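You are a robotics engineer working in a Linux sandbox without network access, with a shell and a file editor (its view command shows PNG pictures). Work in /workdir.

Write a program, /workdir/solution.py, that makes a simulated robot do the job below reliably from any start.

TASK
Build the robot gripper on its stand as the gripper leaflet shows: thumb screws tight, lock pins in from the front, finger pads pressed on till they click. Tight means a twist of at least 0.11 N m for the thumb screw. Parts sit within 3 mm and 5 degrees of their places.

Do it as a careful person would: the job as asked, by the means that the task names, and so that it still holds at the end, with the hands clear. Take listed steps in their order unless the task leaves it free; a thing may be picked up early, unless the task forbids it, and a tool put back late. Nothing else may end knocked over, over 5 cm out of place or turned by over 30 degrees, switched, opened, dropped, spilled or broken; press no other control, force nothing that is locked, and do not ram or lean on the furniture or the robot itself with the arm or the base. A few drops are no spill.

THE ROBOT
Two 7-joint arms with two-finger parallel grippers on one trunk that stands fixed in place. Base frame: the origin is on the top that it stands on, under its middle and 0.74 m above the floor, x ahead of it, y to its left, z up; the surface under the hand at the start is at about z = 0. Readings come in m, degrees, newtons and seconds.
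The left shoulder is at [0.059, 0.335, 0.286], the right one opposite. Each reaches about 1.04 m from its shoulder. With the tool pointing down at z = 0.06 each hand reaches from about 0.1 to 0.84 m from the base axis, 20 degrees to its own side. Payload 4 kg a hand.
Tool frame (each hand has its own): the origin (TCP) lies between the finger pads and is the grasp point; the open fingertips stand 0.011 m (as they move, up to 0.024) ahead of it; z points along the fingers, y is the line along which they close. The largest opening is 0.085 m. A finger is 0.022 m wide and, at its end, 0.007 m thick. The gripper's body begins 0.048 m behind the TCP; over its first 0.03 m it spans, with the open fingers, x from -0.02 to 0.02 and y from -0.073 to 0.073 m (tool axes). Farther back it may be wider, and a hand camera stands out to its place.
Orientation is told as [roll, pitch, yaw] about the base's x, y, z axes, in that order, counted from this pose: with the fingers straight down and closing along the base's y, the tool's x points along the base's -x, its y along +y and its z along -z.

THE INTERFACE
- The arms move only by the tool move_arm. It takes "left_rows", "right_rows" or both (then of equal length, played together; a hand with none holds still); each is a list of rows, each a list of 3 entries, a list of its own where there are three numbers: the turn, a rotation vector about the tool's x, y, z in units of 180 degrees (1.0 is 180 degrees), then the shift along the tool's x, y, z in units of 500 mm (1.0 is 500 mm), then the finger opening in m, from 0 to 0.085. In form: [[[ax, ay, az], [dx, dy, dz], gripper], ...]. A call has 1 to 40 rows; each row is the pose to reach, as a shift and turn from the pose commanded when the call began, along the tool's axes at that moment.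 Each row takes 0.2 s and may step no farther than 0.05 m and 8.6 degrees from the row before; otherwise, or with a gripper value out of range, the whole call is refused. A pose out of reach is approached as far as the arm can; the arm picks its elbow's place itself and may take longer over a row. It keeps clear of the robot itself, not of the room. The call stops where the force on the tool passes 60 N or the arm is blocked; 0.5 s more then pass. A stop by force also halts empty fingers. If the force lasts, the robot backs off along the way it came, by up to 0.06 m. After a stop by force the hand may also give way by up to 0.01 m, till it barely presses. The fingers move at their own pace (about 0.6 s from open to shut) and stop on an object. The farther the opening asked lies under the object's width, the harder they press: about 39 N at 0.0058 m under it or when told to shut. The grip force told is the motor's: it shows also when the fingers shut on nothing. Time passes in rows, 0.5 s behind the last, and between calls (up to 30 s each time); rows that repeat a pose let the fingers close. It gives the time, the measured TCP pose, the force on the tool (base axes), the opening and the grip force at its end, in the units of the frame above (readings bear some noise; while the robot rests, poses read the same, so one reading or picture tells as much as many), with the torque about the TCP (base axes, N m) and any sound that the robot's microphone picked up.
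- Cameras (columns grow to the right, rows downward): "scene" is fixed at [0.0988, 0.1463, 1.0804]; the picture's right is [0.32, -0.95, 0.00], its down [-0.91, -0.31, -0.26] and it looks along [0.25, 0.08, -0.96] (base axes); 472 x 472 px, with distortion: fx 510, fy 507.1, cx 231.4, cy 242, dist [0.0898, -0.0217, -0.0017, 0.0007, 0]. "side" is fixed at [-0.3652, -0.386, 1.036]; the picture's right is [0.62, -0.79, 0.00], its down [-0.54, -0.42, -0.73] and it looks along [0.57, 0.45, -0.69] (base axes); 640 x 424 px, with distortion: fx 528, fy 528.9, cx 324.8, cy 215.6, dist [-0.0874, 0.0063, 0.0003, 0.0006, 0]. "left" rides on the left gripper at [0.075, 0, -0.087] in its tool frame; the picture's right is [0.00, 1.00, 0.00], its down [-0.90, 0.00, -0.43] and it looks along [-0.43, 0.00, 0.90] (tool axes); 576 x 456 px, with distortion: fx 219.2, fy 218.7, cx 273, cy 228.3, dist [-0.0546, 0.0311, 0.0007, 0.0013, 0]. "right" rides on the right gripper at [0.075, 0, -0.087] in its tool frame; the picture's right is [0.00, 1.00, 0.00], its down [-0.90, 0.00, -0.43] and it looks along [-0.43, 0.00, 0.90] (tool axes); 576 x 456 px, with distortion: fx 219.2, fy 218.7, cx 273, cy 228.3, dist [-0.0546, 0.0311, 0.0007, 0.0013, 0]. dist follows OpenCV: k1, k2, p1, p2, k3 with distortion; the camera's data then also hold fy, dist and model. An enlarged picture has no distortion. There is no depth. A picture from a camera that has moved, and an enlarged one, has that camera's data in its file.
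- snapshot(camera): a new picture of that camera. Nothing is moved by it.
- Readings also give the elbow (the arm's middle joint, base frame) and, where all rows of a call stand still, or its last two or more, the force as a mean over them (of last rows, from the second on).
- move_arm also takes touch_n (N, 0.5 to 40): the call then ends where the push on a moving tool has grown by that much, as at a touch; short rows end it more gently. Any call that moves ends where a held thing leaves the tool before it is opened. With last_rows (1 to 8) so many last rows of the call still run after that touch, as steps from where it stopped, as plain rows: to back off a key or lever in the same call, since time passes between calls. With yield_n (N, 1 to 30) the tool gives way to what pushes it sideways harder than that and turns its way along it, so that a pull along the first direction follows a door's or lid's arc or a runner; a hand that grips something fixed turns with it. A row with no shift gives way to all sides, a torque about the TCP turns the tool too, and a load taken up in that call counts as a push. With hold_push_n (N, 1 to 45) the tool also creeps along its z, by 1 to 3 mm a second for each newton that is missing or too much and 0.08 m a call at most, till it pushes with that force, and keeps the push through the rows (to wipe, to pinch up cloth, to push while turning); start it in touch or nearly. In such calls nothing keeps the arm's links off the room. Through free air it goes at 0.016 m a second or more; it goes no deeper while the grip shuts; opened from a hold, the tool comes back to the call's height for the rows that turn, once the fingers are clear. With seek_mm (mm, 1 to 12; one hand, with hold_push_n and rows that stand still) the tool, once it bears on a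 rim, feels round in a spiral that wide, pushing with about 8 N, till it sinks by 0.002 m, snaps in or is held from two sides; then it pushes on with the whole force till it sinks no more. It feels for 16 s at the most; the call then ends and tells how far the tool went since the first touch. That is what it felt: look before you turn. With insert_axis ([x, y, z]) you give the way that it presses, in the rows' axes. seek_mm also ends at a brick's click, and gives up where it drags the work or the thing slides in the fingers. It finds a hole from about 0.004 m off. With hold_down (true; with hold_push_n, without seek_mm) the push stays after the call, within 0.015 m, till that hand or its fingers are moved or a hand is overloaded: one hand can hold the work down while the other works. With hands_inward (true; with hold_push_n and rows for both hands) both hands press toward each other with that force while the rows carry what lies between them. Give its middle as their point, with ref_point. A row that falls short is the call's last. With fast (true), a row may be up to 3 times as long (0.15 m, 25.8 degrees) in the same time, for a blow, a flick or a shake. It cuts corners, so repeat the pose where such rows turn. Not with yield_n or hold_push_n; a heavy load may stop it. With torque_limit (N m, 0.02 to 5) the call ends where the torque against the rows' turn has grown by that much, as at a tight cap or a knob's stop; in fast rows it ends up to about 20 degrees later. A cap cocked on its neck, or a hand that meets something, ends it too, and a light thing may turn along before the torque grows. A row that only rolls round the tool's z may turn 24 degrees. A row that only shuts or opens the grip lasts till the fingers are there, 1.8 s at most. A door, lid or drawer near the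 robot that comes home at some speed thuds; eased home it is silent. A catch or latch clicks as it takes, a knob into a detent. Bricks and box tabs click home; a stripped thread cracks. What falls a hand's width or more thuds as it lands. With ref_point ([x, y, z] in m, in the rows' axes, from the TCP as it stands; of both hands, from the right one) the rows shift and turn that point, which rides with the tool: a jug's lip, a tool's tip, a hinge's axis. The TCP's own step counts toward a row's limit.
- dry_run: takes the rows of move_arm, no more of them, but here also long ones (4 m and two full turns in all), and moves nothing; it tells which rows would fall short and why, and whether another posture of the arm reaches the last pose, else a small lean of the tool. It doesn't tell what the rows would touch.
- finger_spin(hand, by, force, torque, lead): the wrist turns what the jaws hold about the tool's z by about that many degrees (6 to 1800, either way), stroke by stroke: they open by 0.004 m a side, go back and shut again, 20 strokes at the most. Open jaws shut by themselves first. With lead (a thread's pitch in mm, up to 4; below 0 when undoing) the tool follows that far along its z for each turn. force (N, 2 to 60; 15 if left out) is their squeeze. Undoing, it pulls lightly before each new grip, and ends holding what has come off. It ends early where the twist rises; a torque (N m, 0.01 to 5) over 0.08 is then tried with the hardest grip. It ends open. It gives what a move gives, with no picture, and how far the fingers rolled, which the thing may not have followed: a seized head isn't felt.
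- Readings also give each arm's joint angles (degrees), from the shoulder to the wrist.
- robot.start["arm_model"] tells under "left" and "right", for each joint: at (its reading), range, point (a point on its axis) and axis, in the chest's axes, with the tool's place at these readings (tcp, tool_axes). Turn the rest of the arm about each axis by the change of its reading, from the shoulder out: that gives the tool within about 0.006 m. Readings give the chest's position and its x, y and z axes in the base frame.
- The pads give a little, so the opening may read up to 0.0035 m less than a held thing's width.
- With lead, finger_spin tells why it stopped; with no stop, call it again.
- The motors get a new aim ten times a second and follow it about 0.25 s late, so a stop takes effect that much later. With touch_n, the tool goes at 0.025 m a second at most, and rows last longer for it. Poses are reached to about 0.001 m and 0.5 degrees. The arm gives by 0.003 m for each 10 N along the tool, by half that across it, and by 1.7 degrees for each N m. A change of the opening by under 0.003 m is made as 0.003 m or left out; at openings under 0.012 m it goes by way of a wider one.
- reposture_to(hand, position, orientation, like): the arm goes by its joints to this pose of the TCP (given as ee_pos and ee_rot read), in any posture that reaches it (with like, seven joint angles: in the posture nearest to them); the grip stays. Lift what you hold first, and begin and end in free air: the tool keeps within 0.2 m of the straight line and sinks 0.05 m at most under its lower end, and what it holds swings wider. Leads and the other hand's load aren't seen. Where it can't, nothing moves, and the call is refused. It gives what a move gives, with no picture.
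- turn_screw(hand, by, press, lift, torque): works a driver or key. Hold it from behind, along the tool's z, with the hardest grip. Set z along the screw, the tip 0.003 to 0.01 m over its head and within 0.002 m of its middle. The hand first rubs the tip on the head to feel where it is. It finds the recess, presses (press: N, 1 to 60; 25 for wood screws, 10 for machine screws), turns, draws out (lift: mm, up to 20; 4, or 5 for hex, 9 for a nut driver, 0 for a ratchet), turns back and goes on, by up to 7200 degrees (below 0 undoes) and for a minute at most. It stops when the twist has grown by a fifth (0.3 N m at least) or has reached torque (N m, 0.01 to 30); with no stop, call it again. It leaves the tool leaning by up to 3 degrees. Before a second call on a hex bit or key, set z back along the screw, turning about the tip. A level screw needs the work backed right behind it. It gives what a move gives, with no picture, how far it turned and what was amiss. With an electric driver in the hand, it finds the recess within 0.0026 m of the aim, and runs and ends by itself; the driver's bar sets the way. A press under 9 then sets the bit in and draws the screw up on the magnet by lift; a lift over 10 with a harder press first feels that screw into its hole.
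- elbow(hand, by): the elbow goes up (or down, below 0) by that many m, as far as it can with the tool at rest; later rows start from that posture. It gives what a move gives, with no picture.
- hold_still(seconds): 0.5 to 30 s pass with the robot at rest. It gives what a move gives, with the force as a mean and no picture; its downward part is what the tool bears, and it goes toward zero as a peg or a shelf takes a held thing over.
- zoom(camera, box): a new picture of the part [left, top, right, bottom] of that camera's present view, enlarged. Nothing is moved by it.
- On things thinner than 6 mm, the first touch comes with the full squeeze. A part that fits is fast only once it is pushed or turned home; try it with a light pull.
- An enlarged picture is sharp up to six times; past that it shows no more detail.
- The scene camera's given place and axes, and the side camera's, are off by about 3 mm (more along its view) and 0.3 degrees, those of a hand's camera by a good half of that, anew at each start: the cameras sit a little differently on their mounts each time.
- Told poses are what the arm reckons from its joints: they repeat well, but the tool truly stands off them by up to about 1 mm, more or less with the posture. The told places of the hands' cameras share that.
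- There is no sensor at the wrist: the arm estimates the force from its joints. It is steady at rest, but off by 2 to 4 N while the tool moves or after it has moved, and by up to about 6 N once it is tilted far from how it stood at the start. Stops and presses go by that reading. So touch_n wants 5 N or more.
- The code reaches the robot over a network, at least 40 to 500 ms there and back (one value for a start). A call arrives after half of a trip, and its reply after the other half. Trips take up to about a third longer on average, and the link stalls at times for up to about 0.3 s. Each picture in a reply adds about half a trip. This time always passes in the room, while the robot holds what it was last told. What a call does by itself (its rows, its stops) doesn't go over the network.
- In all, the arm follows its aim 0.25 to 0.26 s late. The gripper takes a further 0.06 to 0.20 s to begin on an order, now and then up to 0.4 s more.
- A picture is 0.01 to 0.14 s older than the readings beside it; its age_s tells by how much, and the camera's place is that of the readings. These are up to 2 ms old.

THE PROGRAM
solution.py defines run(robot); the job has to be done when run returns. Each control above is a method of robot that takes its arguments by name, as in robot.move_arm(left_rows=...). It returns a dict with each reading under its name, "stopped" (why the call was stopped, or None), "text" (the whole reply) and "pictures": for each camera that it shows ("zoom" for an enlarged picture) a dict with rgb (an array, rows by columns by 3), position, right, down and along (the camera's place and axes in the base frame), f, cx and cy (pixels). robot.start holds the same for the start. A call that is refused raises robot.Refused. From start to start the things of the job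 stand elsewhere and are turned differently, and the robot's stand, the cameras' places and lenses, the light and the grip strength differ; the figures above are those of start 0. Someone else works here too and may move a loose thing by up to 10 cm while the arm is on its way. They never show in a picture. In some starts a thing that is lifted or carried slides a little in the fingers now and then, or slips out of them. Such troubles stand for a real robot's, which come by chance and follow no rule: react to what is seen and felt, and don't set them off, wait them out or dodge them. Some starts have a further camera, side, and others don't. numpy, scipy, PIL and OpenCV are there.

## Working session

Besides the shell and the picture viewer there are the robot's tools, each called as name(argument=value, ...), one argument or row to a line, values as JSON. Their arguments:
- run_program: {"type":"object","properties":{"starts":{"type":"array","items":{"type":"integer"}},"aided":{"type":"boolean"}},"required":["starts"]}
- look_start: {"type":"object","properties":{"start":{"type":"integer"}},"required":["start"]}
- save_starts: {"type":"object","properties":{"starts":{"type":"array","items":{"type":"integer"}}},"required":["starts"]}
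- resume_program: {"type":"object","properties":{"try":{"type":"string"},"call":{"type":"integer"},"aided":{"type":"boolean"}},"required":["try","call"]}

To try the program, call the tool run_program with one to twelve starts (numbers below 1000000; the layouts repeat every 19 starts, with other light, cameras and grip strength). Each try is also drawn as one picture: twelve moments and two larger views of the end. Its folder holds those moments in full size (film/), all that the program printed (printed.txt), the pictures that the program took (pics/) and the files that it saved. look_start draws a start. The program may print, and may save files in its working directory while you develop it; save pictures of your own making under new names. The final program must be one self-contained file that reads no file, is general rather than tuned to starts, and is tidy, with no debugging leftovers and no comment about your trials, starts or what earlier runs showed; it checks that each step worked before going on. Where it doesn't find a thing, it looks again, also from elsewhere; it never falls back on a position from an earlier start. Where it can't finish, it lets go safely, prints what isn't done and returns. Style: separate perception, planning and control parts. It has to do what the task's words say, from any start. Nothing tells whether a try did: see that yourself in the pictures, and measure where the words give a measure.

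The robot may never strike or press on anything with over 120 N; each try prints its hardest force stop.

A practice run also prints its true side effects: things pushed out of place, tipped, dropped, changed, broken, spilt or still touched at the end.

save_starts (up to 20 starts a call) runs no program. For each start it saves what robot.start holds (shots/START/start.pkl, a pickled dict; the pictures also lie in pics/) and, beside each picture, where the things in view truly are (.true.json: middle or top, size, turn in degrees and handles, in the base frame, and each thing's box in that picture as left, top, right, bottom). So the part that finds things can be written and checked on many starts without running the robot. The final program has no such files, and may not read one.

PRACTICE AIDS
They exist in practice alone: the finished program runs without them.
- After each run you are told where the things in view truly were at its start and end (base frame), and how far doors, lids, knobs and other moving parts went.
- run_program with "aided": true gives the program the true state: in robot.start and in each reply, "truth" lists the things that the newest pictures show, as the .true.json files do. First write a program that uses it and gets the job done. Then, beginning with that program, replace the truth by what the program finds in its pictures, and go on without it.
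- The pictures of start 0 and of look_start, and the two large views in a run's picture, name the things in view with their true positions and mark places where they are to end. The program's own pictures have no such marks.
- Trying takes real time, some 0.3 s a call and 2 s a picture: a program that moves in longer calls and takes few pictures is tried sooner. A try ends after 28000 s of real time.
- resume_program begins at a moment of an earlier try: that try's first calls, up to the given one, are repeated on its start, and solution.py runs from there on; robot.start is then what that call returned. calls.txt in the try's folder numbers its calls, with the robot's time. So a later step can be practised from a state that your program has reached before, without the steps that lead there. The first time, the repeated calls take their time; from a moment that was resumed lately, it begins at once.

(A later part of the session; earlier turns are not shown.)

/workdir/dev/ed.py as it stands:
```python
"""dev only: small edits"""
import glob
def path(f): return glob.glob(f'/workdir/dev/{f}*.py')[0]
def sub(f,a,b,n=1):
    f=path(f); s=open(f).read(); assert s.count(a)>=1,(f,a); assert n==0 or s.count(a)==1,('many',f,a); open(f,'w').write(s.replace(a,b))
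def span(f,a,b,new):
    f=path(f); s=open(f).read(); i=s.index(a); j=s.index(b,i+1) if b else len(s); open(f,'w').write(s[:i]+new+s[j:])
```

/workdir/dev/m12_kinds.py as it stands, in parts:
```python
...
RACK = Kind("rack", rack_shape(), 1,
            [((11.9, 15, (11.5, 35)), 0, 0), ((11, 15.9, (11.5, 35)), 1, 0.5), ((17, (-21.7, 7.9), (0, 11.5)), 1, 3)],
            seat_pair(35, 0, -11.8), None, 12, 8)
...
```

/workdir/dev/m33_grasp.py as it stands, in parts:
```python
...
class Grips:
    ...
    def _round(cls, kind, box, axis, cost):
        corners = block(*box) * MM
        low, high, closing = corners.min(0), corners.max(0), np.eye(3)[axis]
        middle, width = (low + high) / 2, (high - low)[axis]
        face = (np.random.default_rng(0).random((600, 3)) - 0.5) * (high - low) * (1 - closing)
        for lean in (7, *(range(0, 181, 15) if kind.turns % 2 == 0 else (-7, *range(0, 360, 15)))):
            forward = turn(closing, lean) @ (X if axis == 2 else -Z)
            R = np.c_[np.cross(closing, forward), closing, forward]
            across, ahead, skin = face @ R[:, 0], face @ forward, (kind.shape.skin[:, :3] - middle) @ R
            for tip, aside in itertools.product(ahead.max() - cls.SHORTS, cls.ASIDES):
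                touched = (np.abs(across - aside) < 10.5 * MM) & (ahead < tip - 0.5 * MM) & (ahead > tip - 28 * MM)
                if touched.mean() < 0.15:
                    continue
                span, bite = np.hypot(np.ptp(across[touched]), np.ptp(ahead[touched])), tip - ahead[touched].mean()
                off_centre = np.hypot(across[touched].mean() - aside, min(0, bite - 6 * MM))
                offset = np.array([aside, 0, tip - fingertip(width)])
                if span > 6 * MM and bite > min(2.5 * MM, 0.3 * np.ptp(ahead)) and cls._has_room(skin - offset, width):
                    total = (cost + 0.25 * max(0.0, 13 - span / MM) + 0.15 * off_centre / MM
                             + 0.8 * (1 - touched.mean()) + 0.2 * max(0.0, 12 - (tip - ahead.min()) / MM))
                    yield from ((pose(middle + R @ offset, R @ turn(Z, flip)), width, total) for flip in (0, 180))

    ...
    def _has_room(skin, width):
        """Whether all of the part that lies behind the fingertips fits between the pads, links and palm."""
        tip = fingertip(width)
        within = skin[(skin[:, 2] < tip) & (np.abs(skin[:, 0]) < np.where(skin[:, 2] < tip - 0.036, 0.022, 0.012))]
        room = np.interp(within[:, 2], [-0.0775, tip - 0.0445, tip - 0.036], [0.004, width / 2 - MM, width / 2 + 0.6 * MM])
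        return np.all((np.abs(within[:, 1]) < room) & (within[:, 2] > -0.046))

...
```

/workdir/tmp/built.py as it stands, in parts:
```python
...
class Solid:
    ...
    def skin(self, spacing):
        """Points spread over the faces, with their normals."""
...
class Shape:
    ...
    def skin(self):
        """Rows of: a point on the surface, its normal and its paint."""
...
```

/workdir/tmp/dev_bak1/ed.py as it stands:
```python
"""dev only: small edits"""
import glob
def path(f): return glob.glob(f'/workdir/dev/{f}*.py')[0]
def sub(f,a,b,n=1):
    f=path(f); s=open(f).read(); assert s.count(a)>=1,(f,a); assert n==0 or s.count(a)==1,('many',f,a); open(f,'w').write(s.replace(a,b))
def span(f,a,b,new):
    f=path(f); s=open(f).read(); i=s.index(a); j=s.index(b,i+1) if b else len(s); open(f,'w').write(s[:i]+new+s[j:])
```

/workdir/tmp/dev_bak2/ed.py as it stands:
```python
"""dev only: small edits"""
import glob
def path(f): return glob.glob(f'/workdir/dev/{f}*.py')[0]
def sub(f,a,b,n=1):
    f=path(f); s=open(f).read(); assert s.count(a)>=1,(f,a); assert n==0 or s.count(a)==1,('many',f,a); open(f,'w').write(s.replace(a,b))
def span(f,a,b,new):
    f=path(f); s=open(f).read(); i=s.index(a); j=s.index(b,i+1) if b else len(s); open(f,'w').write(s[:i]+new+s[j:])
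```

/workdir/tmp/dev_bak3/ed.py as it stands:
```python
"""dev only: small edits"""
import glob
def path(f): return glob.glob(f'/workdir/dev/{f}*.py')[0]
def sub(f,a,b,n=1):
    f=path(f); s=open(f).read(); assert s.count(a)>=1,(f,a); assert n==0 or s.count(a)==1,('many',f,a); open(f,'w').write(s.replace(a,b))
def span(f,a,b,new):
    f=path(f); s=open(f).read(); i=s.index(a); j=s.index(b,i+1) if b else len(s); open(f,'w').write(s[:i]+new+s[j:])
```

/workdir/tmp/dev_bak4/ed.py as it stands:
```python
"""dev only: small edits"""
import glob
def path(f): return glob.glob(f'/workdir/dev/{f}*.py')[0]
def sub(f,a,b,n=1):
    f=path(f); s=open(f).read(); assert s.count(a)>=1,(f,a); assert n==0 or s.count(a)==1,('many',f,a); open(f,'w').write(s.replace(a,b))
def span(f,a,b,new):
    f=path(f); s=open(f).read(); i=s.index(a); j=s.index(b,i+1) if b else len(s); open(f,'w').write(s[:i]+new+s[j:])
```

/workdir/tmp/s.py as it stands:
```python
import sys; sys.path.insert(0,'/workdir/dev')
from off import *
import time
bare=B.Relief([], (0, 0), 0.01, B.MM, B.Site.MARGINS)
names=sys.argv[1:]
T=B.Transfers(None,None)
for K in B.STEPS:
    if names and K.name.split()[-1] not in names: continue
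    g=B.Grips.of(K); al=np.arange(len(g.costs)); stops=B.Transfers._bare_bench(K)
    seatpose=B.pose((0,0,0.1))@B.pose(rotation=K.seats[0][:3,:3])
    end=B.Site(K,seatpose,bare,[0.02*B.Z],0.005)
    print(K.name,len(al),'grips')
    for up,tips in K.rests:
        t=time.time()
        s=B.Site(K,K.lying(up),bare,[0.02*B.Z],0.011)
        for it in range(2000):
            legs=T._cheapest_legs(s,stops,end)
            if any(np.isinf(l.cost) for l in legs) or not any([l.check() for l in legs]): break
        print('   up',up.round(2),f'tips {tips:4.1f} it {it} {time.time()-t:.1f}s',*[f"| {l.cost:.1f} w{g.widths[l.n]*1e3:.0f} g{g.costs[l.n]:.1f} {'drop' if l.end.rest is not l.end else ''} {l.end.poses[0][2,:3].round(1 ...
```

```bash
cd /workdir; python - <<'E'
import sys; sys.path.insert(0,'/workdir/dev')
from ed import *
sub('m12','((17, (-21.7, 7.9), (0, 11.5)), 1, 3)','((17.8, (-8, 7.9), (0, 11.5)), 0, 3)')
E
time python tmp/s.py
```

```text
pinion 1078 grips
   up [-0. -0.  1.] tips 56.9 it 1 0.4s | 0.7 w14 g0.7  [0. 0. 1.]
   up [-0. -0. -1.] tips 22.2 it 13 3.0s | 10.5 w27 g3.3  [ 0.9  0.2 -0.5] | 18.8 w27 g3.6  [0. 0. 1.]
   up [ 0.97  0.26 -0.  ] tips  9.7 it 10 0.1s | 11.6 w27 g4.5  [0. 0. 1.]
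   up [ 0.86  0.23 -0.46] tips  9.1 it 4 0.0s | 15.5 w27 g3.6  [0. 0. 1.]
   up [ 1. -0.  0.] tips  2.3 it 3 0.0s | 9.4 w27 g2.6  [0. 0. 1.]
rack 2946 grips
   up [0. 0. 1.] tips 52.4 it 1 0.2s | 0.1 w12 g0.1  [0. 0. 1.]
   up [-0.    0.87 -0.49] tips 23.3 it 1 0.1s | 12.9 w12 g1.7  [0. 0. 1.]
   up [-0.39 -0.   -0.92] tips  7.9 it 1 0.1s | 8.2 w18 g3.3  [ 0.   0.9 -0.5] | 14.2 w12 g1.7  [0. 0. 1.]
   up [-0.  1. -0.] tips  6.2 it 1 0.0s | 6.8 w12 g0.3  [0. 0. 1.]
   up [-0.35 -0.94  0.  ] tips  5.8 it 1 0.1s | 9.3 w12 g1.5  [0. 0. 1.]
   up [1. 0. 0.] tips  3.7 it 1 0.1s | 8.8 w16 g1.5  [0. 0. 1.]
cover 2598 grips
   up [0. 0. 1.] tips 85.0 it 12 1.2s | 4.3 w54 g2.5  [0. 0. 1.]
   up [ 0.  0. -1.] tips 84.9 it 0 0.0s | inf w54 g0.1  [0. 0. 1.]
   up [-0.  1. -0.] tips  5.0 it 0 0.0s | inf w54 g0.1  [0. 0. 1.]
thumb screw 1030 grips
   up [ 0. -0.  1.] tips  6.6 it 1 0.4s | 0.3 w20 g0.3  [0. 0. 1.]
   up [-0.  0. -1.] tips 40.9 it 32 4.2s | 26.0 w11 g5.4 drop [1.  0.1 0. ] | 13.8 w20 g2.4  [0. 0. 1.]
   up [0.99 0.13 0.  ] tips  7.5 it 14 0.1s | 9.8 w20 g2.4  [0. 0. 1.]
   up [0.95 0.13 0.29] tips  7.2 it 11 0.1s | 6.5 w20 g1.5  [0. 0. 1.]
finger 6292 grips
   up [-0. -0.  1.] tips 12.4 it 1 0.2s | 0.0 w19 g0.0  [0. 0. 1.]
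   up [-0.97 -0.    0.23] tips 41.5 it 1 0.1s | 5.6 w19 g0.5  [0. 0. 1.]
   up [ 0.89  0.   -0.45] tips 38.8 it 1 0.1s | 11.7 w19 g0.6  [0. 0. 1.]
   up [-0.   -0.99 -0.13] tips 22.7 it 1 0.1s | 10.8 w8 g2.9  [0. 0. 1.]
   up [-0.    0.99 -0.13] tips 22.5 it 1 0.1s | 11.1 w8 g2.8  [0. 0. 1.]
lock pin 1034 grips
   up [ 0. -0.  1.] tips  2.7 it 1 0.2s | 6.5 w13 g0.0  [0. 1. 0.]
   up [ 0.  0. -1.] tips 21.3 it 10 0.6s | 8.6 w13 g1.8  [0. 1. 0.]
   up [0.99 0.13 0.  ] tips  7.5 it 14 0.8s | 3.7 w13 g3.1  [0. 1. 0.]
   up [ 0.39  0.05 -0.92] tips  2.1 it 7 0.1s | 5.2 w13 g0.1  [0. 1. 0.]
finger pad 3570 grips
   up [0. 0. 1.] tips 32.1 it 1 0.1s | 0.2 w15 g0.2  [0. 0. 1.]
   up [1. 0. 0.] tips 54.5 it 3 0.3s | 8.4 w21 g1.6  [0. 0. 1.]
   up [ 0.  0. -1.] tips 35.5 it 8 0.5s | 9.5 w15 g0.9  [0. 1. 0.] | 8.3 w15 g0.9  [0. 0. 1.]
   up [-0.  1. -0.] tips 35.1 it 2 0.0s | 7.5 w15 g0.9  [0. 0. 1.]
sensor 2834 grips
   up [0. 0. 1.] tips 12.9 it 1 0.2s | 0.0 w12 g0.0  [0. 0. 1.]
   up [-0.  1. -0.] tips 50.2 it 5 0.5s | 9.9 w12 g2.6  [0. 0. 1.]
   up [1. 0. 0.] tips 39.8 it 4 0.4s | 8.8 w10 g2.0  [0. 0. 1.]
   up [ 0. -0. -1.] tips  7.8 it 10 0.6s | 10.9 w10 g2.1  [1. 0. 0.] | 9.6 w10 g2.0  [0. 0. 1.]
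wrist camera 7702 grips
   up [ 0. -1.  0.] tips 43.1 it 1 0.1s | 7.5 w44 g0.7  [0. 0. 1.]
   up [-0.  1. -0.] tips 40.1 it 1 0.1s | 7.4 w44 g0.6  [0. 0. 1.]
   up [-1.  0. -0.] tips 22.2 it 1 0.1s | 7.4 w20 g0.8  [0. 0. 1.]
   up [1. 0. 0.] tips 21.8 it 1 0.1s | 7.3 w20 g0.8  [0. 0. 1.]
   up [ 0.  0. -1.] tips 20.9 it 8 0.6s | 9.6 w44 g1.2  [ 0. -1.  0.] | 8.2 w44 g0.7  [0. 0. 1.]
   up [-0.78 -0.    0.63] tips 15.3 it 1 0.1s | 3.3 w20 g0.9  [0. 0. 1.]
   up [ 0.78 -0.    0.63] tips 14.7 it 1 0.2s | 3.3 w20 g0.9  [0. 0. 1.]
real	0m20.065s
user	0m19.950s
sys	0m0.096s
```

```bash
cd /workdir; python - <<'E'
import sys; sys.path.insert(0,'/workdir/dev')
from ed import *
sub('m33','''                if span > 6 * MM and bite > min(2.5 * MM, 0.3 * np.ptp(ahead)) and cls._has_room(skin - offset, width):''',
'''                if span > 6 * MM and bite > least_bite and cls._has_room(skin - offset, width):''')
sub('m33','''            for tip, aside in itertools.product(ahead.max() - cls.SHORTS, cls.ASIDES):''',
'''            least_bite = min(2.5 * MM, 0.3 * np.ptp(skin[:, 2]))
            for tip, aside in itertools.product(ahead.max() - cls.SHORTS, cls.ASIDES):''')
E
python tmp/s.py cover pin screw; dev/sol "cached=False"; cat dev/m22_scene.py
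```

```text
cover 2586 grips
   up [0. 0. 1.] tips 85.0 it 12 1.1s | 4.3 w54 g2.5  [0. 0. 1.]
   up [ 0.  0. -1.] tips 84.9 it 0 0.0s | inf w54 g0.1  [0. 0. 1.]
   up [-0.  1. -0.] tips  5.0 it 0 0.0s | inf w54 g0.1  [0. 0. 1.]
thumb screw 990 grips
   up [ 0. -0.  1.] tips  6.6 it 1 0.4s | 0.3 w20 g0.3  [0. 0. 1.]
   up [-0.  0. -1.] tips 40.9 it 32 4.3s | 26.0 w11 g5.4 drop [1.  0.1 0. ] | 13.8 w20 g2.4  [0. 0. 1.]
   up [0.99 0.13 0.  ] tips  7.5 it 14 0.1s | 9.8 w20 g2.4  [0. 0. 1.]
   up [0.95 0.13 0.29] tips  7.2 it 11 0.1s | 6.5 w20 g1.5  [0. 0. 1.]
lock pin 1002 grips
   up [ 0. -0.  1.] tips  2.7 it 1 0.3s | 6.5 w13 g0.0  [0. 1. 0.]
   up [ 0.  0. -1.] tips 21.3 it 10 0.6s | 8.6 w13 g1.8  [0. 1. 0.]
   up [0.99 0.13 0.  ] tips  7.5 it 14 0.8s | 4.0 w13 g2.0  [0. 1. 0.]
   up [ 0.39  0.05 -0.92] tips  2.1 it 7 0.1s | 5.2 w13 g0.1  [0. 1. 0.]
from m21_search import *
# ---8<---
SURE, LIKELY = 0.6, 0.4


class Part:
    """One part; once it is fitted, it has the number of its seat. clicked tells that it was heard to snap on."""

    def __init__(self, kind, T):
        self.kind, self.pose, self.number, self.clicked = kind, T, None, False

    @property
    def middle(self):
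        return place(self.pose, self.kind.shape.middle)


class Seat:
    """A place that a part is put into: an offset from the pose of a shape that can be measured.

    host is the part that has this shape, if it is one; push is the force with which it goes home.
    """

    def __init__(self, shape, base, offset, push, host=None):
        self.shape, self.base, self.offset, self.push, self.host = shape, base, offset, push, host

    @property
    def pose(self):
        return self.base @ self.offset

    def holds(self, part):
        """Whether a part is in this place, wholly or partly."""
        offset = inverse(self.pose) @ part.pose
        return (np.hypot(*offset[:2, 3]) < 0.005 and -0.004 < offset[2, 3] < part.kind.travel
                and angle(offset[:3, 2], Z) < 15)


class Scene:
    """All that has been found on the bench.

    closed tells how far the jaws have slid inward; refuted holds the parts that weren't where they seemed to be.
    """

    def __init__(self, robot_stand):
        self.robot_stand, self.housing, self.leaflet, self.boards, self.parts = robot_stand, None, None, [], []
        self.closed, self.refuted = 0.0, []

    def things(self, without=(), board=BOARD):
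        """(shape, pose) pairs of all that is known, but for some parts."""
        fixed = [(self.robot_stand, pose()), (HOUSING, self.housing), (LEAFLET, self.leaflet),
                 *[(board, T) for T in self.boards], *[(CRADLE, T) for T in self.boards[:1]]]
        return ([(shape, T) for shape, T in fixed if T is not None]
                + [(part.kind.shape, part.pose) for part in self.parts if part not in without])

    def near(self, point, reach, without=()):
        return [(shape, T) for shape, T in self.things(without)
                if np.linalg.norm(place(T, shape.middle) - point) < reach + shape.radius]

    @property
    def area(self):
        """The part of the bench that belongs to this job: middle and half size."""
        return self.housing[:2, 3] + [0, 0.04], np.array([0.38, 0.55])

    def missing(self, kind):
        return len(kind.seats) - sum(part.kind is kind for part in self.parts)

    def loose(self, kind):
        return [part for part in self.parts if part.kind is kind and part.number is None]

    def fitted(self, kind, number):
        return next((part for part in self.parts if part.kind is kind and part.number == number), None)

    def home(self, kind, number):
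        """The pose of a fitted part, as the jaws stand now."""
        if kind is PINION:
            return self.housing @ kind.seats[0] @ pose(rotation=turn(Z, np.degrees(self.closed / PITCH_RADIUS)))
        return self.housing @ pose(X * self.closed * (1 - 2 * number) * (kind in JAW_PARTS)) @ kind.seats[number]

    def slide_jaws(self, closed):
        self.closed = closed
        for part in self.parts:
            if part.number is not None:
                part.pose = self.home(part.kind, part.number)

    def seat(self, kind, number):
        """One of the places where a kind of part belongs."""
        host = kind.host and self.fitted(kind.host, number % len(kind.host.seats))
        shape, base = (host.kind.shape, host.pose) if host else (HOUSING, self.housing)
        return Seat(shape, base, inverse(base) @ self.home(kind, number), kind.push, host)

    def holders(self, kind):
        """The places on the boards that are made to hold a kind of part."""
        if kind is CAMERA:
            return [Seat(CRADLE, board, offset, 0) for board in self.boards[:1] for offset in CRADLE_SEATS]
        return [Seat(HOLDERS, board, HOLDER_SEATS[kind], 0) for board in self.boards if kind in (PIN, SCREW, SENSOR)]

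    def holder_of(self, part):
        return next((holder for holder in self.holders(part.kind) if holder.holds(part)), None)

    def find_housing(self, overheads):
        found = search(HOUSING, fixture_stances(HOUSING_TOP, range(-30, 31, 3)), overheads,
                       (np.array([0.35, 0.1]), np.array([0.35, 0.7])), 1, self.things())
        if found and found[0].score > 0.5:
            self.housing = found[0].pose

    def find_fixtures(self, overheads):
        """Measures the housing better and looks for the boards and the leaflet, if they aren't known yet."""
        self.housing = fit(HOUSING, self.housing, views_of(HOUSING, self.housing, overheads, 8),
                           (2, 2, 0.02, 0.02, 0.02, 1)).pose
        if len(self.boards) < 2:
            found = search(BOARD, fixture_stances(0, range(-46, 47, 2)), overheads, self.area,
                           2 - len(self.boards), self.things())
            self.boards = sorted(self.boards + [s.pose for s in found if s.score > LIKELY], key=lambda T: T[1, 3])
        if self.leaflet is None:
            behind = self.housing[:2, 3] + [0.22, 0], np.array([0.16, 0.3])
            found = search(LOWEST_PANELS, fixture_stances(0, range(-30, 31)), overheads, behind, 1, self.things())
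            if found and found[0].score > 0.3:
                slides = np.array([found[0].pose @ pose(x * X) for x in np.arange(-0.2, 0.2, 0.002)])
                self.leaflet = slides[np.argmax(sum(o.without([]).rate(LOWEST_PANELS, slides) for o in overheads))]

    def forget(self, part):
        self.parts = [other for other in self.parts if other is not part]
        self.refuted.append(part)

    def unclaimed(self, kind, T):
        return all(overlap(kind.shape, T, part.kind.shape, part.pose) < 0.15 for part in self.parts)

    def settled(self, kind, T):
        """A measured pose raised out of the bench or board (None: it is too deep to be true).

        The cover, whose faces are alike, counts as lying face up.
        """
        if kind is COVER and T[2, 2] < 0:
            T = T @ pose(2 * COVER.shape.middle, turn(X, 180))
        lowest = min(place(T, kind.shape.corners), key=lambda corner: corner[2])
        floor = BOARD_TOP * (self.board_under(lowest) is not None and lowest[2] > BOARD_TOP / 2)
        return shifted(T, Z * max(0.0, floor - lowest[2])) if lowest[2] > -0.008 else None

    def accept(self, kind, sightings, least):
        """Adds the best sightings as missing parts; one counts less where such a part has been refuted."""
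        def merit(s):
            middle = place(s.pose, kind.shape.middle)
            return s.score - 0.1 * sum(part.kind is kind and np.linalg.norm(part.middle - middle) < 0.015
                                       for part in self.refuted)

        for s in sorted(sightings, key=merit, reverse=True):
            T = self.settled(kind, s.pose)
            if merit(s) > least and self.missing(kind) and T is not None and self.unclaimed(kind, T):
                self.parts.append(Part(kind, T))
                note("found", kind.name, s.score, T)

    def find_in_holders(self, overheads):
        for (kind, held_at), board in itertools.product(HOLDER_SEATS.items(), self.boards):
            guess = board @ held_at
            views = views_of(kind.shape, guess, overheads)
            if views and self.missing(kind):
                self.accept(kind, [fit(kind.shape, guess, views, (1.5, 1.5, 0.5, 1, 1, 1), None,
                                       self.near(guess[:3, 3], 0.05), 1.5 * MM)], 0.45)

    def find_in_seats(self, kind, views):
        for number in range(len(kind.seats)):
            part = Part(kind, self.home(kind, number))
            if self.missing(kind) and not self.fitted(kind, number) and self.misfit(part, number, views) is not None:
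                self.parts.append(part)

    def find_loose(self, kind, overheads, area, rounds=2, on_housing=False):
        """Adds the kind's parts that are seen for sure and gives the doubtful finds.

        The first round tries the usual ways to lie, the second all steady ones, the third any way.
        """
        doubtful, level = [], HOUSING_TOP if on_housing else 0.004
        for ups in kind.ways_to_lie[:rounds]:
            if ups and self.missing(kind):
                others = [(shape, T) for shape, T in self.things(board=HOLDERS)
                          if not (on_housing and shape in (HOUSING, COVER.shape))]
                found = search(kind.shape, stances_of(kind, ups, overheads[0].cell, level), overheads, area,
                               self.missing(kind) + 1, others, (-14 if on_housing else -4, 22), 5)
                self.accept(kind, found, SURE)
                doubtful += found
        return [s for s in distinct(kind.shape, doubtful) if self.unclaimed(kind, s.pose)]

    def measure(self, shape, T, views, spread, without=(), reach=2 * MM):
        """Fits a thing anew, with all else that is known hiding it."""
        others = [(s, P) for s, P in self.near(place(T, shape.middle), shape.radius + 0.08, without) if P is not T]
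        return fit(shape, T, views, spread, None, others, reach)

    def measure_seat(self, seat, views, without=()):
        spread = (1, 1, 0.6, 0.5, 0.5, 1) if seat.host else (1, 1, 0.6, 0.1, 0.1, 0.3)
        found = views and self.measure(seat.shape, seat.base, views, spread, [*without, seat.host], 1.5 * MM)
        if found and found.edges > 0.4:
            seat.base = found.pose

    def remeasure(self, part, views, reach=2.5 * MM):
        """Corrects a loose part's pose from close pictures; false if they don't show it there."""
        kind, held = part.kind, self.holder_of(part)
        found = self.measure(kind.shape, part.pose, views, (2, 2, 1, 2, 2, 4), [part], reach)
        level = kind.levelled(found.pose, 9)
        if held:
            straight = self.measure(kind.shape, part.pose, views, (2, 2, 1, 0.3, 0.3, 0.3), [part], reach)
            found = straight if straight.score > found.score - 0.1 else found
        elif level is not None:
            flat = self.measure(kind.shape, level, views, (2, 2, 1, 0.05, 0.05, 4), [part], 1 * MM)
            found = flat if flat.score > found.score - 0.04 else found
        newest = self.measure(kind.shape, found.pose, views[-1:], (0.7, 0.7, 0.7, 1, 1, 1), [part], 1 * MM)
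        there = found.score > 0.45 and (newest.edges > 0.35 or newest.seen < 0.15)
        if there:
            part.pose = found.pose
        return there

    def board_under(self, point):
        """The number of the board that lies under a point (None: there is none)."""
        return next((n for n, T in enumerate(self.boards)
                     if np.all(np.abs(place(inverse(T), point)[:2]) < BOARD.corners.max(0)[:2])), None)

    def follow_board(self, number, overheads):
        """Finds a board anew about its old place, and moves the parts on it along."""
        old = self.boards[number]
        riders = [part for part in self.parts if part.number is None and self.board_under(part.middle) == number]
        stances = fixture_stances(0, heading(old[:3, 1]) + np.arange(-16, 17, 2))
        found = search(BOARD, stances, overheads, (old[:2, 3], np.full(2, 0.05)), 1,
                       [(shape, T) for shape, T in self.things(riders) if T is not old])
        if found and found[0].score > 0.5:
            self.boards[number] = found[0].pose
            note("board", found[0].score, found[0].pose @ inverse(old), apart(found[0].pose, old))
            for part in riders:
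                part.pose = found[0].pose @ inverse(old) @ part.pose

    def board_drag(self, point, view, drag):
        """How far the board at a point has gone along with a drag."""
        board = min(self.boards, key=lambda T: np.linalg.norm(T[:3, 3] - point))
        fits = [fit(BOARD, shifted(board, drag * share), [view], (3, 3, 0.1, 0.02, 0.02, 2), pose(point), (), 3 * MM)
                for share in (0, 0.5, 1)]
        best = max(fits, key=lambda s: s.edges + 0.15 * (s is fits[0]))
        return (place(best.pose @ inverse(board), point) - point) @ unit(drag)

    def anchored(self, view):
        """A picture of the housing, its camera moved so that it shows the housing just where that is known to be."""
        found = self.measure(HOUSING, self.housing, [view], (1.5, 1.5, 1, 0.1, 0.1, 0.3))
        return view.moved(self.housing @ inverse(found.pose)) if found.edges > 0.4 else view

    def measure_jaws(self, views):
        """Finds how far the jaws have slid, from the topmost parts on them."""
        shifts = []
        for number in (0, 1):
            part = self.fitted(FINGER, number) or self.fitted(RACK, number)
            if part and not any(self.seat(FINGER, number).holds(finger) for finger in self.loose(FINGER)):
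                guesses = [part.pose @ pose(X * shift * MM) for shift in (0, 3, -3, 6, -6)]
                found = fit_from_many(part.kind.shape, guesses, views, (3, 0.3, 0.5, 1, 1, 1), part.pose,
                                      self.near(part.middle, 0.1, [part]), 1.5 * MM, 0.5)
                if found.edges > 0.4:
                    shifts.append((place(found.pose, part.kind.shape.middle) - part.middle) @ part.pose[:3, 0])
        if shifts:
            self.slide_jaws(self.closed + np.mean(shifts))

    def misfit(self, part, number, views):
        """How a part stands off its seat, in the seat's frame; None if it isn't seen there."""
        kind, home = part.kind, self.home(part.kind, number)
        lifts = [pose(Z * height) for height in np.arange(0, kind.travel + 0.004, 0.004)]
        slides = {RACK: [pose(X * shift * MM) for shift in (0, 3, -3)],
                  PINION: [pose(rotation=turn(Z, yaw)) for yaw in (0, 10, -10)]}.get(kind, [pose()])
        others = self.near(home[:3, 3], kind.shape.radius + 0.1, [part])
        found = max((fit(kind.shape, home @ lift @ slide, views, (2 if kind is RACK else 0.7, 0.7, 3, 1.5, 1.5, 4),
                         home @ lift, others, 1.5 * MM) for lift in lifts for slide in slides), key=lambda s: s.score)
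        note("seated", kind.name, found.edges, found.paint, found.seen)
        if found.edges < 0.55 or found.paint < 0.5:
            return None
        part.pose = kind.most_like(found.pose, home)
        return inverse(home) @ part.pose


class Hold:
    """A picture of a part in the fingers, with the tool's pose and the things that may hide the part.

    held is the part's pose in the tool's frame.
    """

    def __init__(self, shape, held, view, tool, others):
        self.shape, self.held, self.view, self.tool, self.others = shape, held, view, tool, others

    @property
    def pose(self):
        return self.tool @ self.held

    def matches(self, before):
        """Whether most of the part's cross edges lie about its outline just as they did in an earlier picture."""
        eye = place(inverse(self.pose), self.view.eye)
        chosen = self.shape.edges_facing(eye)
        for hold in (before, self):
            chosen = chosen[hold.view.open_to(place(hold.pose, self.shape.edges[chosen, :3]), hold.others)]
        if len(chosen) < 6:
            return False
        points, along, weight = self.shape.outline(eye, chosen)
        (old, was, _), (new, now, way) = (
            hold.view.matches(place(hold.pose, points), along @ hold.pose[:3, :3].T, 0.8 * MM) for hold in (before, self))
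        weight = weight * (way @ self.view.camera[:3, 1]) ** 2
        both = saturate(np.minimum(was[:, :, None], now[:, None])) * (np.abs(old[:, :, None] - new[:, None]) < 0.25 * MM)
        note("like", weight @ both.max((1, 2)) / max(weight @ saturate(was).max(1), 4.0))
        return weight @ both.max((1, 2)) > 0.7 * max(weight @ saturate(was).max(1), 4.0)

    def _fit(self, guesses, spread, reach):
        return fit_from_many(self.shape, [self.tool @ guess for guess in guesses], [self.view], spread,
                             self.tool @ pose((0, 0, 0.012)), self.others, reach, 0.8)

    def refine(self):
        """Corrects the pose of a part that sits about as expected."""
        found = self._fit([self.held], (0.5, 0.15, 0.4, 0.25, 0.8, 0.25), 0.8 * MM)
        self.held = inverse(self.tool) @ found.pose
        return found.score

    def follow(self, before):
        """Finds the pose of a part that has slid since an earlier picture; false if it isn't seen."""
        pivot = pose((0, 0, 0.012))
        guesses = [pose((x * MM, 0, z * MM)) @ pivot @ pose(rotation=turn(Y, a)) @ inverse(pivot) @ self.held
                   for a in (0, 12, -12, 25, -25) for x, z in ((0, 0), (0, 4), (4, 0), (-4, 0), (0, -4), (0, 9))]
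        score = self.refine()
        if self.matches(before):
            return True
        slid = self._fit(guesses, (4, 0.3, 4, 1, 10, 1), 3 * MM)
        if slid.score > max(0.35, score + 0.05):
            self.held = inverse(self.tool) @ slid.pose
        return max(score, slid.score) > 0.35
```

```bash
cd /workdir; cat dev/m40_arm.py dev/m41_hands.py
```

```text
from m33_grasp import *
# ---8<---
# ============================================================================
# Control
# ============================================================================


class Arm:
    """One arm with its gripper and camera, driven by the robot's calls."""

    WIDEST, WHOLE = 0.085, (60, 0, 516, 361)

    def __init__(self, robot, hand):
        self.robot, self.hand, self.reading = robot, hand, robot.start
        self.opening, self.mount, self.aim, self.snaps = self.WIDEST, NOMINAL_MOUNT, self.pose, 0
        first = robot.start["pictures"][hand]
        self.size, self.f = np.array(first["rgb"].shape[1::-1]), first["f"]
        self.centre = np.array([first["cx"], first["cy"]])

    def _read(self, name):
        return np.array(self.reading[f"{self.hand}_{name}"], float)

    @property
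    def pose(self):
        spin = Rotation.from_euler("xyz", self._read("ee_rot"), degrees=True).as_matrix()
        return pose(self._read("ee_pos"), spin @ TOOL_DOWN)

    @property
    def posture(self):
        return self._read("joint angles")

    @property
    def width(self):
        return float(self._read("width"))

    @property
    def force(self):
        return self._read("force")

    def _note(self, reading, aim=None):
        """Keeps a reply and the pose that the next call's rows will count from; true if it got to its aim."""
        self.reading = reading
        self.snaps += "snap" in reading["text"] or "click" in reading["text"]
        followed = aim is not None and not reading["stopped"] and "out of reach" not in reading["text"]
        distance, degrees = apart(self.pose, aim if followed else self.pose)
        arrived = followed and distance < 3 * MM and degrees < 2
        self.aim = aim if arrived or (followed and np.linalg.norm(self.force) > 5) else self.pose
        return arrived

    def _play(self, poses, **options):
        """One call whose rows are these poses."""
        rows = [[(rotvec(T[:3, :3]) / np.pi).round(7).tolist(), (T[:3, 3] / 0.5).round(7).tolist(), self.opening]
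                for T in inverse(self.aim) @ np.array(poses)]
        try:
            reading = self.robot.move_arm(**{f"{self.hand}_rows": rows}, **options)
        except self.robot.Refused as refusal:
            raise Trouble(f"a move was refused ({refusal})") from refusal
        return self._note(reading, None if "hold_push_n" in options else poses[-1])

    def try_move(self, *poses, step=0.04, **options):
        """Goes through poses in straight lines; false if it was stopped or fell short."""
        rows = []
        for a, b in itertools.pairwise([self.aim, *poses]):
            distance, degrees = apart(a, b)
            count = int(max(distance / step, degrees / 7)) + 1
            rows += [between(a, b, (n + 1) / count) for n in range(count)]
        return all(self._play(rows[first:first + 40], **options) for first in range(0, len(rows), 40))

    def move(self, *poses, **options):
        if not self.try_move(*poses, **options):
            raise Trouble(f"the {self.hand} hand didn't get where it should ({self.reading['stopped']})")

    def leave(self, *poses, **options):
        """Goes through poses that lead away from the work, as far as the arm gets."""
        if not self.try_move(*poses, **options) and self.reading["stopped"]:
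            raise Trouble(f"the {self.hand} hand was stopped on its way out ({self.reading['stopped']})")

    def rise(self):
        self.leave(cruising(self.aim))

    def set_opening(self, opening):
        self.opening = float(np.clip(opening, 0, self.WIDEST))
        self._play([self.aim])

    def press(self, direction, force):
        """Pushes along a direction by short stretches till something snaps or the force is reached; then eases off."""
        snaps, start = self.snaps, self.aim
        for n in range(1, 16):
            self.try_move(shifted(start, n * 0.003 * direction), step=0.0008)
            note("press", (self.pose[:3, 3] - start[:3, 3]) @ direction, -self.force @ direction, self.snaps)
            if self.snaps > snaps or -self.force @ direction > force or self.reading["stopped"]:
                break
        lag = (self.aim[:3, 3] - self.pose[:3, 3]) @ direction
        self.try_move(shifted(self.aim, -lag * direction), step=0.002)

    def seek(self, direction, force):
        """Pushes along a direction and feels round for the way in.

        A closing touch makes the measured pose the commanded one again.
        """
        self._play([self.aim] * 5, hold_push_n=force, seek_mm=2, insert_axis=(direction @ self.aim[:3, :3]).tolist())
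        if not self.reading["stopped"]:
            self.try_move(shifted(self.aim, 0.006 * direction), step=0.001, touch_n=3)

    def reposture(self, T, posture):
        """Goes to a pose by the joints; false if the robot knows no way there."""
        angles = Rotation.from_matrix(T[:3, :3] @ TOOL_DOWN).as_euler("xyz", degrees=True)
        try:
            reading = self.robot.reposture_to(hand=self.hand, position=T[:3, 3].tolist(),
                                              orientation=angles.tolist(), like=posture.tolist())
        except self.robot.Refused:
            return False
        if not self._note(reading, T):
            raise Trouble(f"the {self.hand} arm was stopped on its way ({reading['stopped']})")
        return True

    def spin(self, degrees, **options):
        self._note(self.robot.finger_spin(hand=self.hand, by=degrees, **options))
        return self.reading["text"]

    def picture(self, box):
        return self.robot.zoom(camera=self.hand, box=[int(round(n)) for n in box])["pictures"]["zoom"]

    def view(self, box, held=()):
        """An enlarged part of the camera's picture; held are (shape, pose in the tool's frame) pairs."""
        gap = max(0.0, self.width - 1.5 * MM * (self.opening < self.width - 2 * MM))
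        blockers = [(shape, self.pose @ T) for shape, T in [(hand_shape(gap), pose()), *held]]
        return View(self.picture(box), self.pose @ self.mount, blockers)

    def box_round(self, points, margin=0.0):
        """The part of the camera's picture that shows points with a margin, in the picture's proportions."""
        seen = place(inverse(self.pose @ self.mount), points)
        depth = np.maximum(seen[:, 2:], 0.03)
        pixels, extra = self.centre + self.f * seen[:, :2] / depth, self.f * margin / depth
        low, high = (pixels - extra).min(0), (pixels + extra).max(0)
        half = self.size / 2 * np.clip(((high - low) / self.size).max(), 1 / 6, 1)
        middle = np.clip((low + high) / 2, half, self.size - half)
        return np.r_[middle - half, middle + half]

    def view_of(self, shape, T, margin=0.004, held=()):
        return self.view(self.box_round(place(T, shape.corners), margin), held)

    def has_in_sight(self, point):
        """Whether the camera sees a point past the hand itself."""
        x, y, z = place(inverse(self.pose @ self.mount), point)
        return abs(x) < z and -0.85 * z < y < 0.1 * z

    def calibrate(self):
        """Finds from the open pads how the camera sits on the tool."""
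        pads = np.vstack([solid.corners for solid in pad_solids(self.width)])
        for margin in (0.004, 0.008, 0.012):
            picture = self.picture(self.box_round(place(self.pose, pads), margin))
            axes = np.array([picture["right"], picture["down"], picture["along"]]).T
            told = pose(NOMINAL_MOUNT[:3, 3], Rotation.from_matrix(self.pose[:3, :3].T @ axes).as_matrix())
            found = camera_mount(picture, told, self.width)
            self.mount = told if found is None else found
            if found is not None:
                return
from m40_arm import *
# ---8<---
SEAT_FRAME = Shape([Solid(block(60, 60, (-10, 30)), "steel")])
ASSEMBLY_FRAME = Shape([Solid(np.vstack([block(148, (-48, 27), (-33, 25)), block(56, 20, (70, 78))]), "steel")])


class Workshop:
    """Both arms at the bench: getting about, and looking for things."""

    SURVEY = [(0.135, 0.38), (-0.115, 0.38), (-0.115, 0.14), (0.135, 0.14),
              (0.135, -0.1), (-0.115, -0.1), (-0.115, -0.34), (0.135, -0.34)]
    TILES = [(117 + 152 * i, 10 + 120 * j, 277 + 152 * i, 136 + 120 * j) for i in (0, 1) for j in (0, 1)]

    def __init__(self, robot):
        self.arms = {hand: Arm(robot, hand) for hand in HANDS}
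        self.motions = Motions(robot.start)
        self.scene = Scene(self.motions.stand)
        self.in_use = HANDS[0]

    @property
    def postures(self):
        return {hand: arm.posture for hand, arm in self.arms.items()}

    def travel(self, arm, posture, T=None, load=NO_LOAD):
        """Takes an arm to a posture; a stretch that the robot won't go by its joints is gone in rows."""
        joints = self.motions.arms[arm.hand]
        stages = [arm.posture, *self.motions.transit(arm.hand, arm.posture, posture, arm.width, load)]
        for start, end in itertools.pairwise(stages):
            *way, last = joints.forward(Motions.sweep(start, end))[2][1:]
            last = T if T is not None and end is stages[-1] else last
            if not arm.reposture(last, end):
                arm.move(*way, last)
                arm.reposture(last, end)

    def park(self, arm):
        waiting = np.r_[Motions.WAITING[:6], np.clip(arm.posture[6], -150, 150)]
        if np.abs(waiting - arm.posture).max() > 8:
            self.travel(arm, waiting)

    def lift_hands(self):
        """Opens each hand that is down at the work a little, and draws it back and up."""
        for arm in self.arms.values():
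            if arm.pose[2, 3] < CRUISE - 0.01:
                arm.set_opening(max(arm.opening, arm.width + 0.005 * (arm.opening < arm.width - 0.002)))
                back = arm.aim @ pose((0, 0, -Visit.BACK))
                arm.try_move(back, cruising(back), step=0.02)

    def bring(self, hand, T, posture, load=NO_LOAD):
        """Takes a hand to a pose, once the other is out of the way."""
        self.park(self.arms[other_hand(hand)])
        self.travel(self.arms[hand], posture, T, load)
        self.in_use = hand
        return self.arms[hand]

    def find_stand(self):
        """Looks for the housing from where the hands are, then from higher up and to both sides."""
        for arm in self.arms.values():
            arm.calibrate()
        for yaw in (0, 25, -50):
            overheads = []
            for arm in self.arms.values():
                if yaw:
                    arm.move(pose(arm.pose[:3, 3] + 0.04 * Z, turn(Z, yaw) @ arm.pose[:3, :3]))
                overheads.append(Overhead([arm.view((x, 20, x + 300, 257)) for x in (0, 276)], 2 * MM))
            self.scene.find_housing(overheads)
            if self.scene.housing is not None:
                return
        raise Trouble("the housing on its stand isn't found")

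    def survey(self, yaw=0):
        """Pictures of the whole workplace from above, in groups that share an eye."""
        self.motions.furnish(self.scene)
        groups = []
        for offset in self.SURVEY:
            station = self.motions.station(HANDS if offset[1] > 0 else HANDS[::-1],
                                           self.scene.housing[:2, 3] + offset, yaw)
            if station:
                arm = self.bring(*station)
                arm.set_opening(Arm.WIDEST)
                groups.append([arm.view(tile) for tile in self.TILES])
        return groups

    def look_round(self, point, radius, cell=MM):
        """Overheads of a place from two sides."""
        self.motions.furnish(self.scene)
        toward = heading(point - [0.05, 0, 0])
        rim = point + radius * np.array([X, Y, -X, -Y])
        sights = [turn(Z, toward + yaw) @ [np.sin(lean), 0, -np.cos(lean)]
                  for lean in (0.35, 0.15) for yaw in (50, -70, 170, -10, 110, -130)]
        overheads = []
        for sight in sights:
            found = self.motions.viewpoint(self.postures, point, sight, max(0.26, 2.4 * radius))
            if found:
                arm = self.bring(*found)
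                arm.set_opening(Arm.WIDEST)
                overheads.append(Overhead([arm.view(arm.box_round(rim, 0.01))], cell))
            if len(overheads) == 2:
                break
        return overheads

    def look_at_assembly(self):
        """Two pictures of the housing from its front, with the jaws measured in them."""
        self.motions.furnish(self.scene)
        point, views = place(self.scene.housing, (0, -0.01, 0.012)), []
        for sides in ((35, 55, 15, 80, 110), (-35, -55, -15, -80, -110)):
            sights = (self.scene.housing[:3, :3] @ turn(Z, yaw) @ turn(X, lean) @ -Z for lean in (35, 22) for yaw in sides)
            found = next(filter(None, (self.motions.viewpoint(self.postures, point, sight, 0.25) for sight in sights)), None)
            if found:
                arm = self.bring(*found)
                arm.set_opening(Arm.WIDEST)
                views.append(self.scene.anchored(arm.view_of(ASSEMBLY_FRAME, self.scene.housing)))
        if not views:
            raise Trouble("no hand can look at the housing")
        self.scene.measure_jaws(views)
        return views

    def find_near(self, kind, point, radius):
        """Looks closely for missing parts of a kind about a point; gives the doubtful finds."""
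        overheads = self.look_round(np.r_[point[:2], 0.02], radius + kind.shape.radius)
        area = point[:2], np.full(2, radius)
        return self.scene.find_loose(kind, overheads, area, 3 if radius < 0.05 else 2) if overheads else []

    def find_on_housing(self, kind):
        """Looks for missing parts of a kind in their seats and lying on the housing; gives the doubtful finds."""
        self.scene.find_in_seats(kind, self.look_at_assembly())
        point = self.scene.housing[:3, 3]
        overheads = self.look_round(point, 0.08 + kind.shape.radius) if self.scene.missing(kind) else []
        area = point[:2], np.array([0.045, 0.08])
        return self.scene.find_loose(kind, overheads, area, 3, True) if overheads else []

    def follow_up(self, kind, leads):
        """Looks closely at the best leads; gives the finds that remain doubtful."""
        doubtful = []
        for lead in leads[:3]:
            if self.scene.missing(kind) and lead.score > 0.22:
                doubtful += self.find_near(kind, place(lead.pose, kind.shape.middle), 0.025)
        return doubtful

    def take_stock(self, yaw=0, earlier=None):
        """Surveys the bench and looks for all that is still missing; earlier holds doubtful finds by kind."""
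        groups = self.survey(yaw)
        self.scene.find_fixtures([Overhead(views, 3 * MM) for views in groups])
        overheads = [Overhead(views, MM) for views in groups]
        self.scene.find_in_holders(overheads)
        leads = {kind: self.scene.find_loose(kind, overheads, self.scene.area)
                 for kind in (COVER, PAD, SENSOR, PIN, PINION, CAMERA, FINGER, RACK, SCREW)}
        for kind in leads:
            self.scene.accept(kind, self.follow_up(kind, leads[kind]) + (earlier or {}).get(kind, []), 0.48)

    def find_again(self, part):
        """Forgets where a part was and looks for it: about that place, at the housing, then on the whole bench."""
        kind, point, doubtful = part.kind, part.middle, []
        self.scene.forget(part)
        board = self.scene.board_under(point)
        if board is not None:
            self.scene.follow_board(board, self.look_round(self.scene.boards[board][:3, 3], BOARD.radius, 2 * MM))
        places = [lambda: self.follow_up(kind, self.find_near(kind, point, 0.12)), lambda: self.find_on_housing(kind)]
        for look in places[::-1] if np.linalg.norm((point - self.scene.housing[:3, 3])[:2]) < 0.07 else places:
            doubtful += look() if self.scene.missing(kind) else []
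        if self.scene.missing(kind):
            self.take_stock(180, {kind: doubtful})
```

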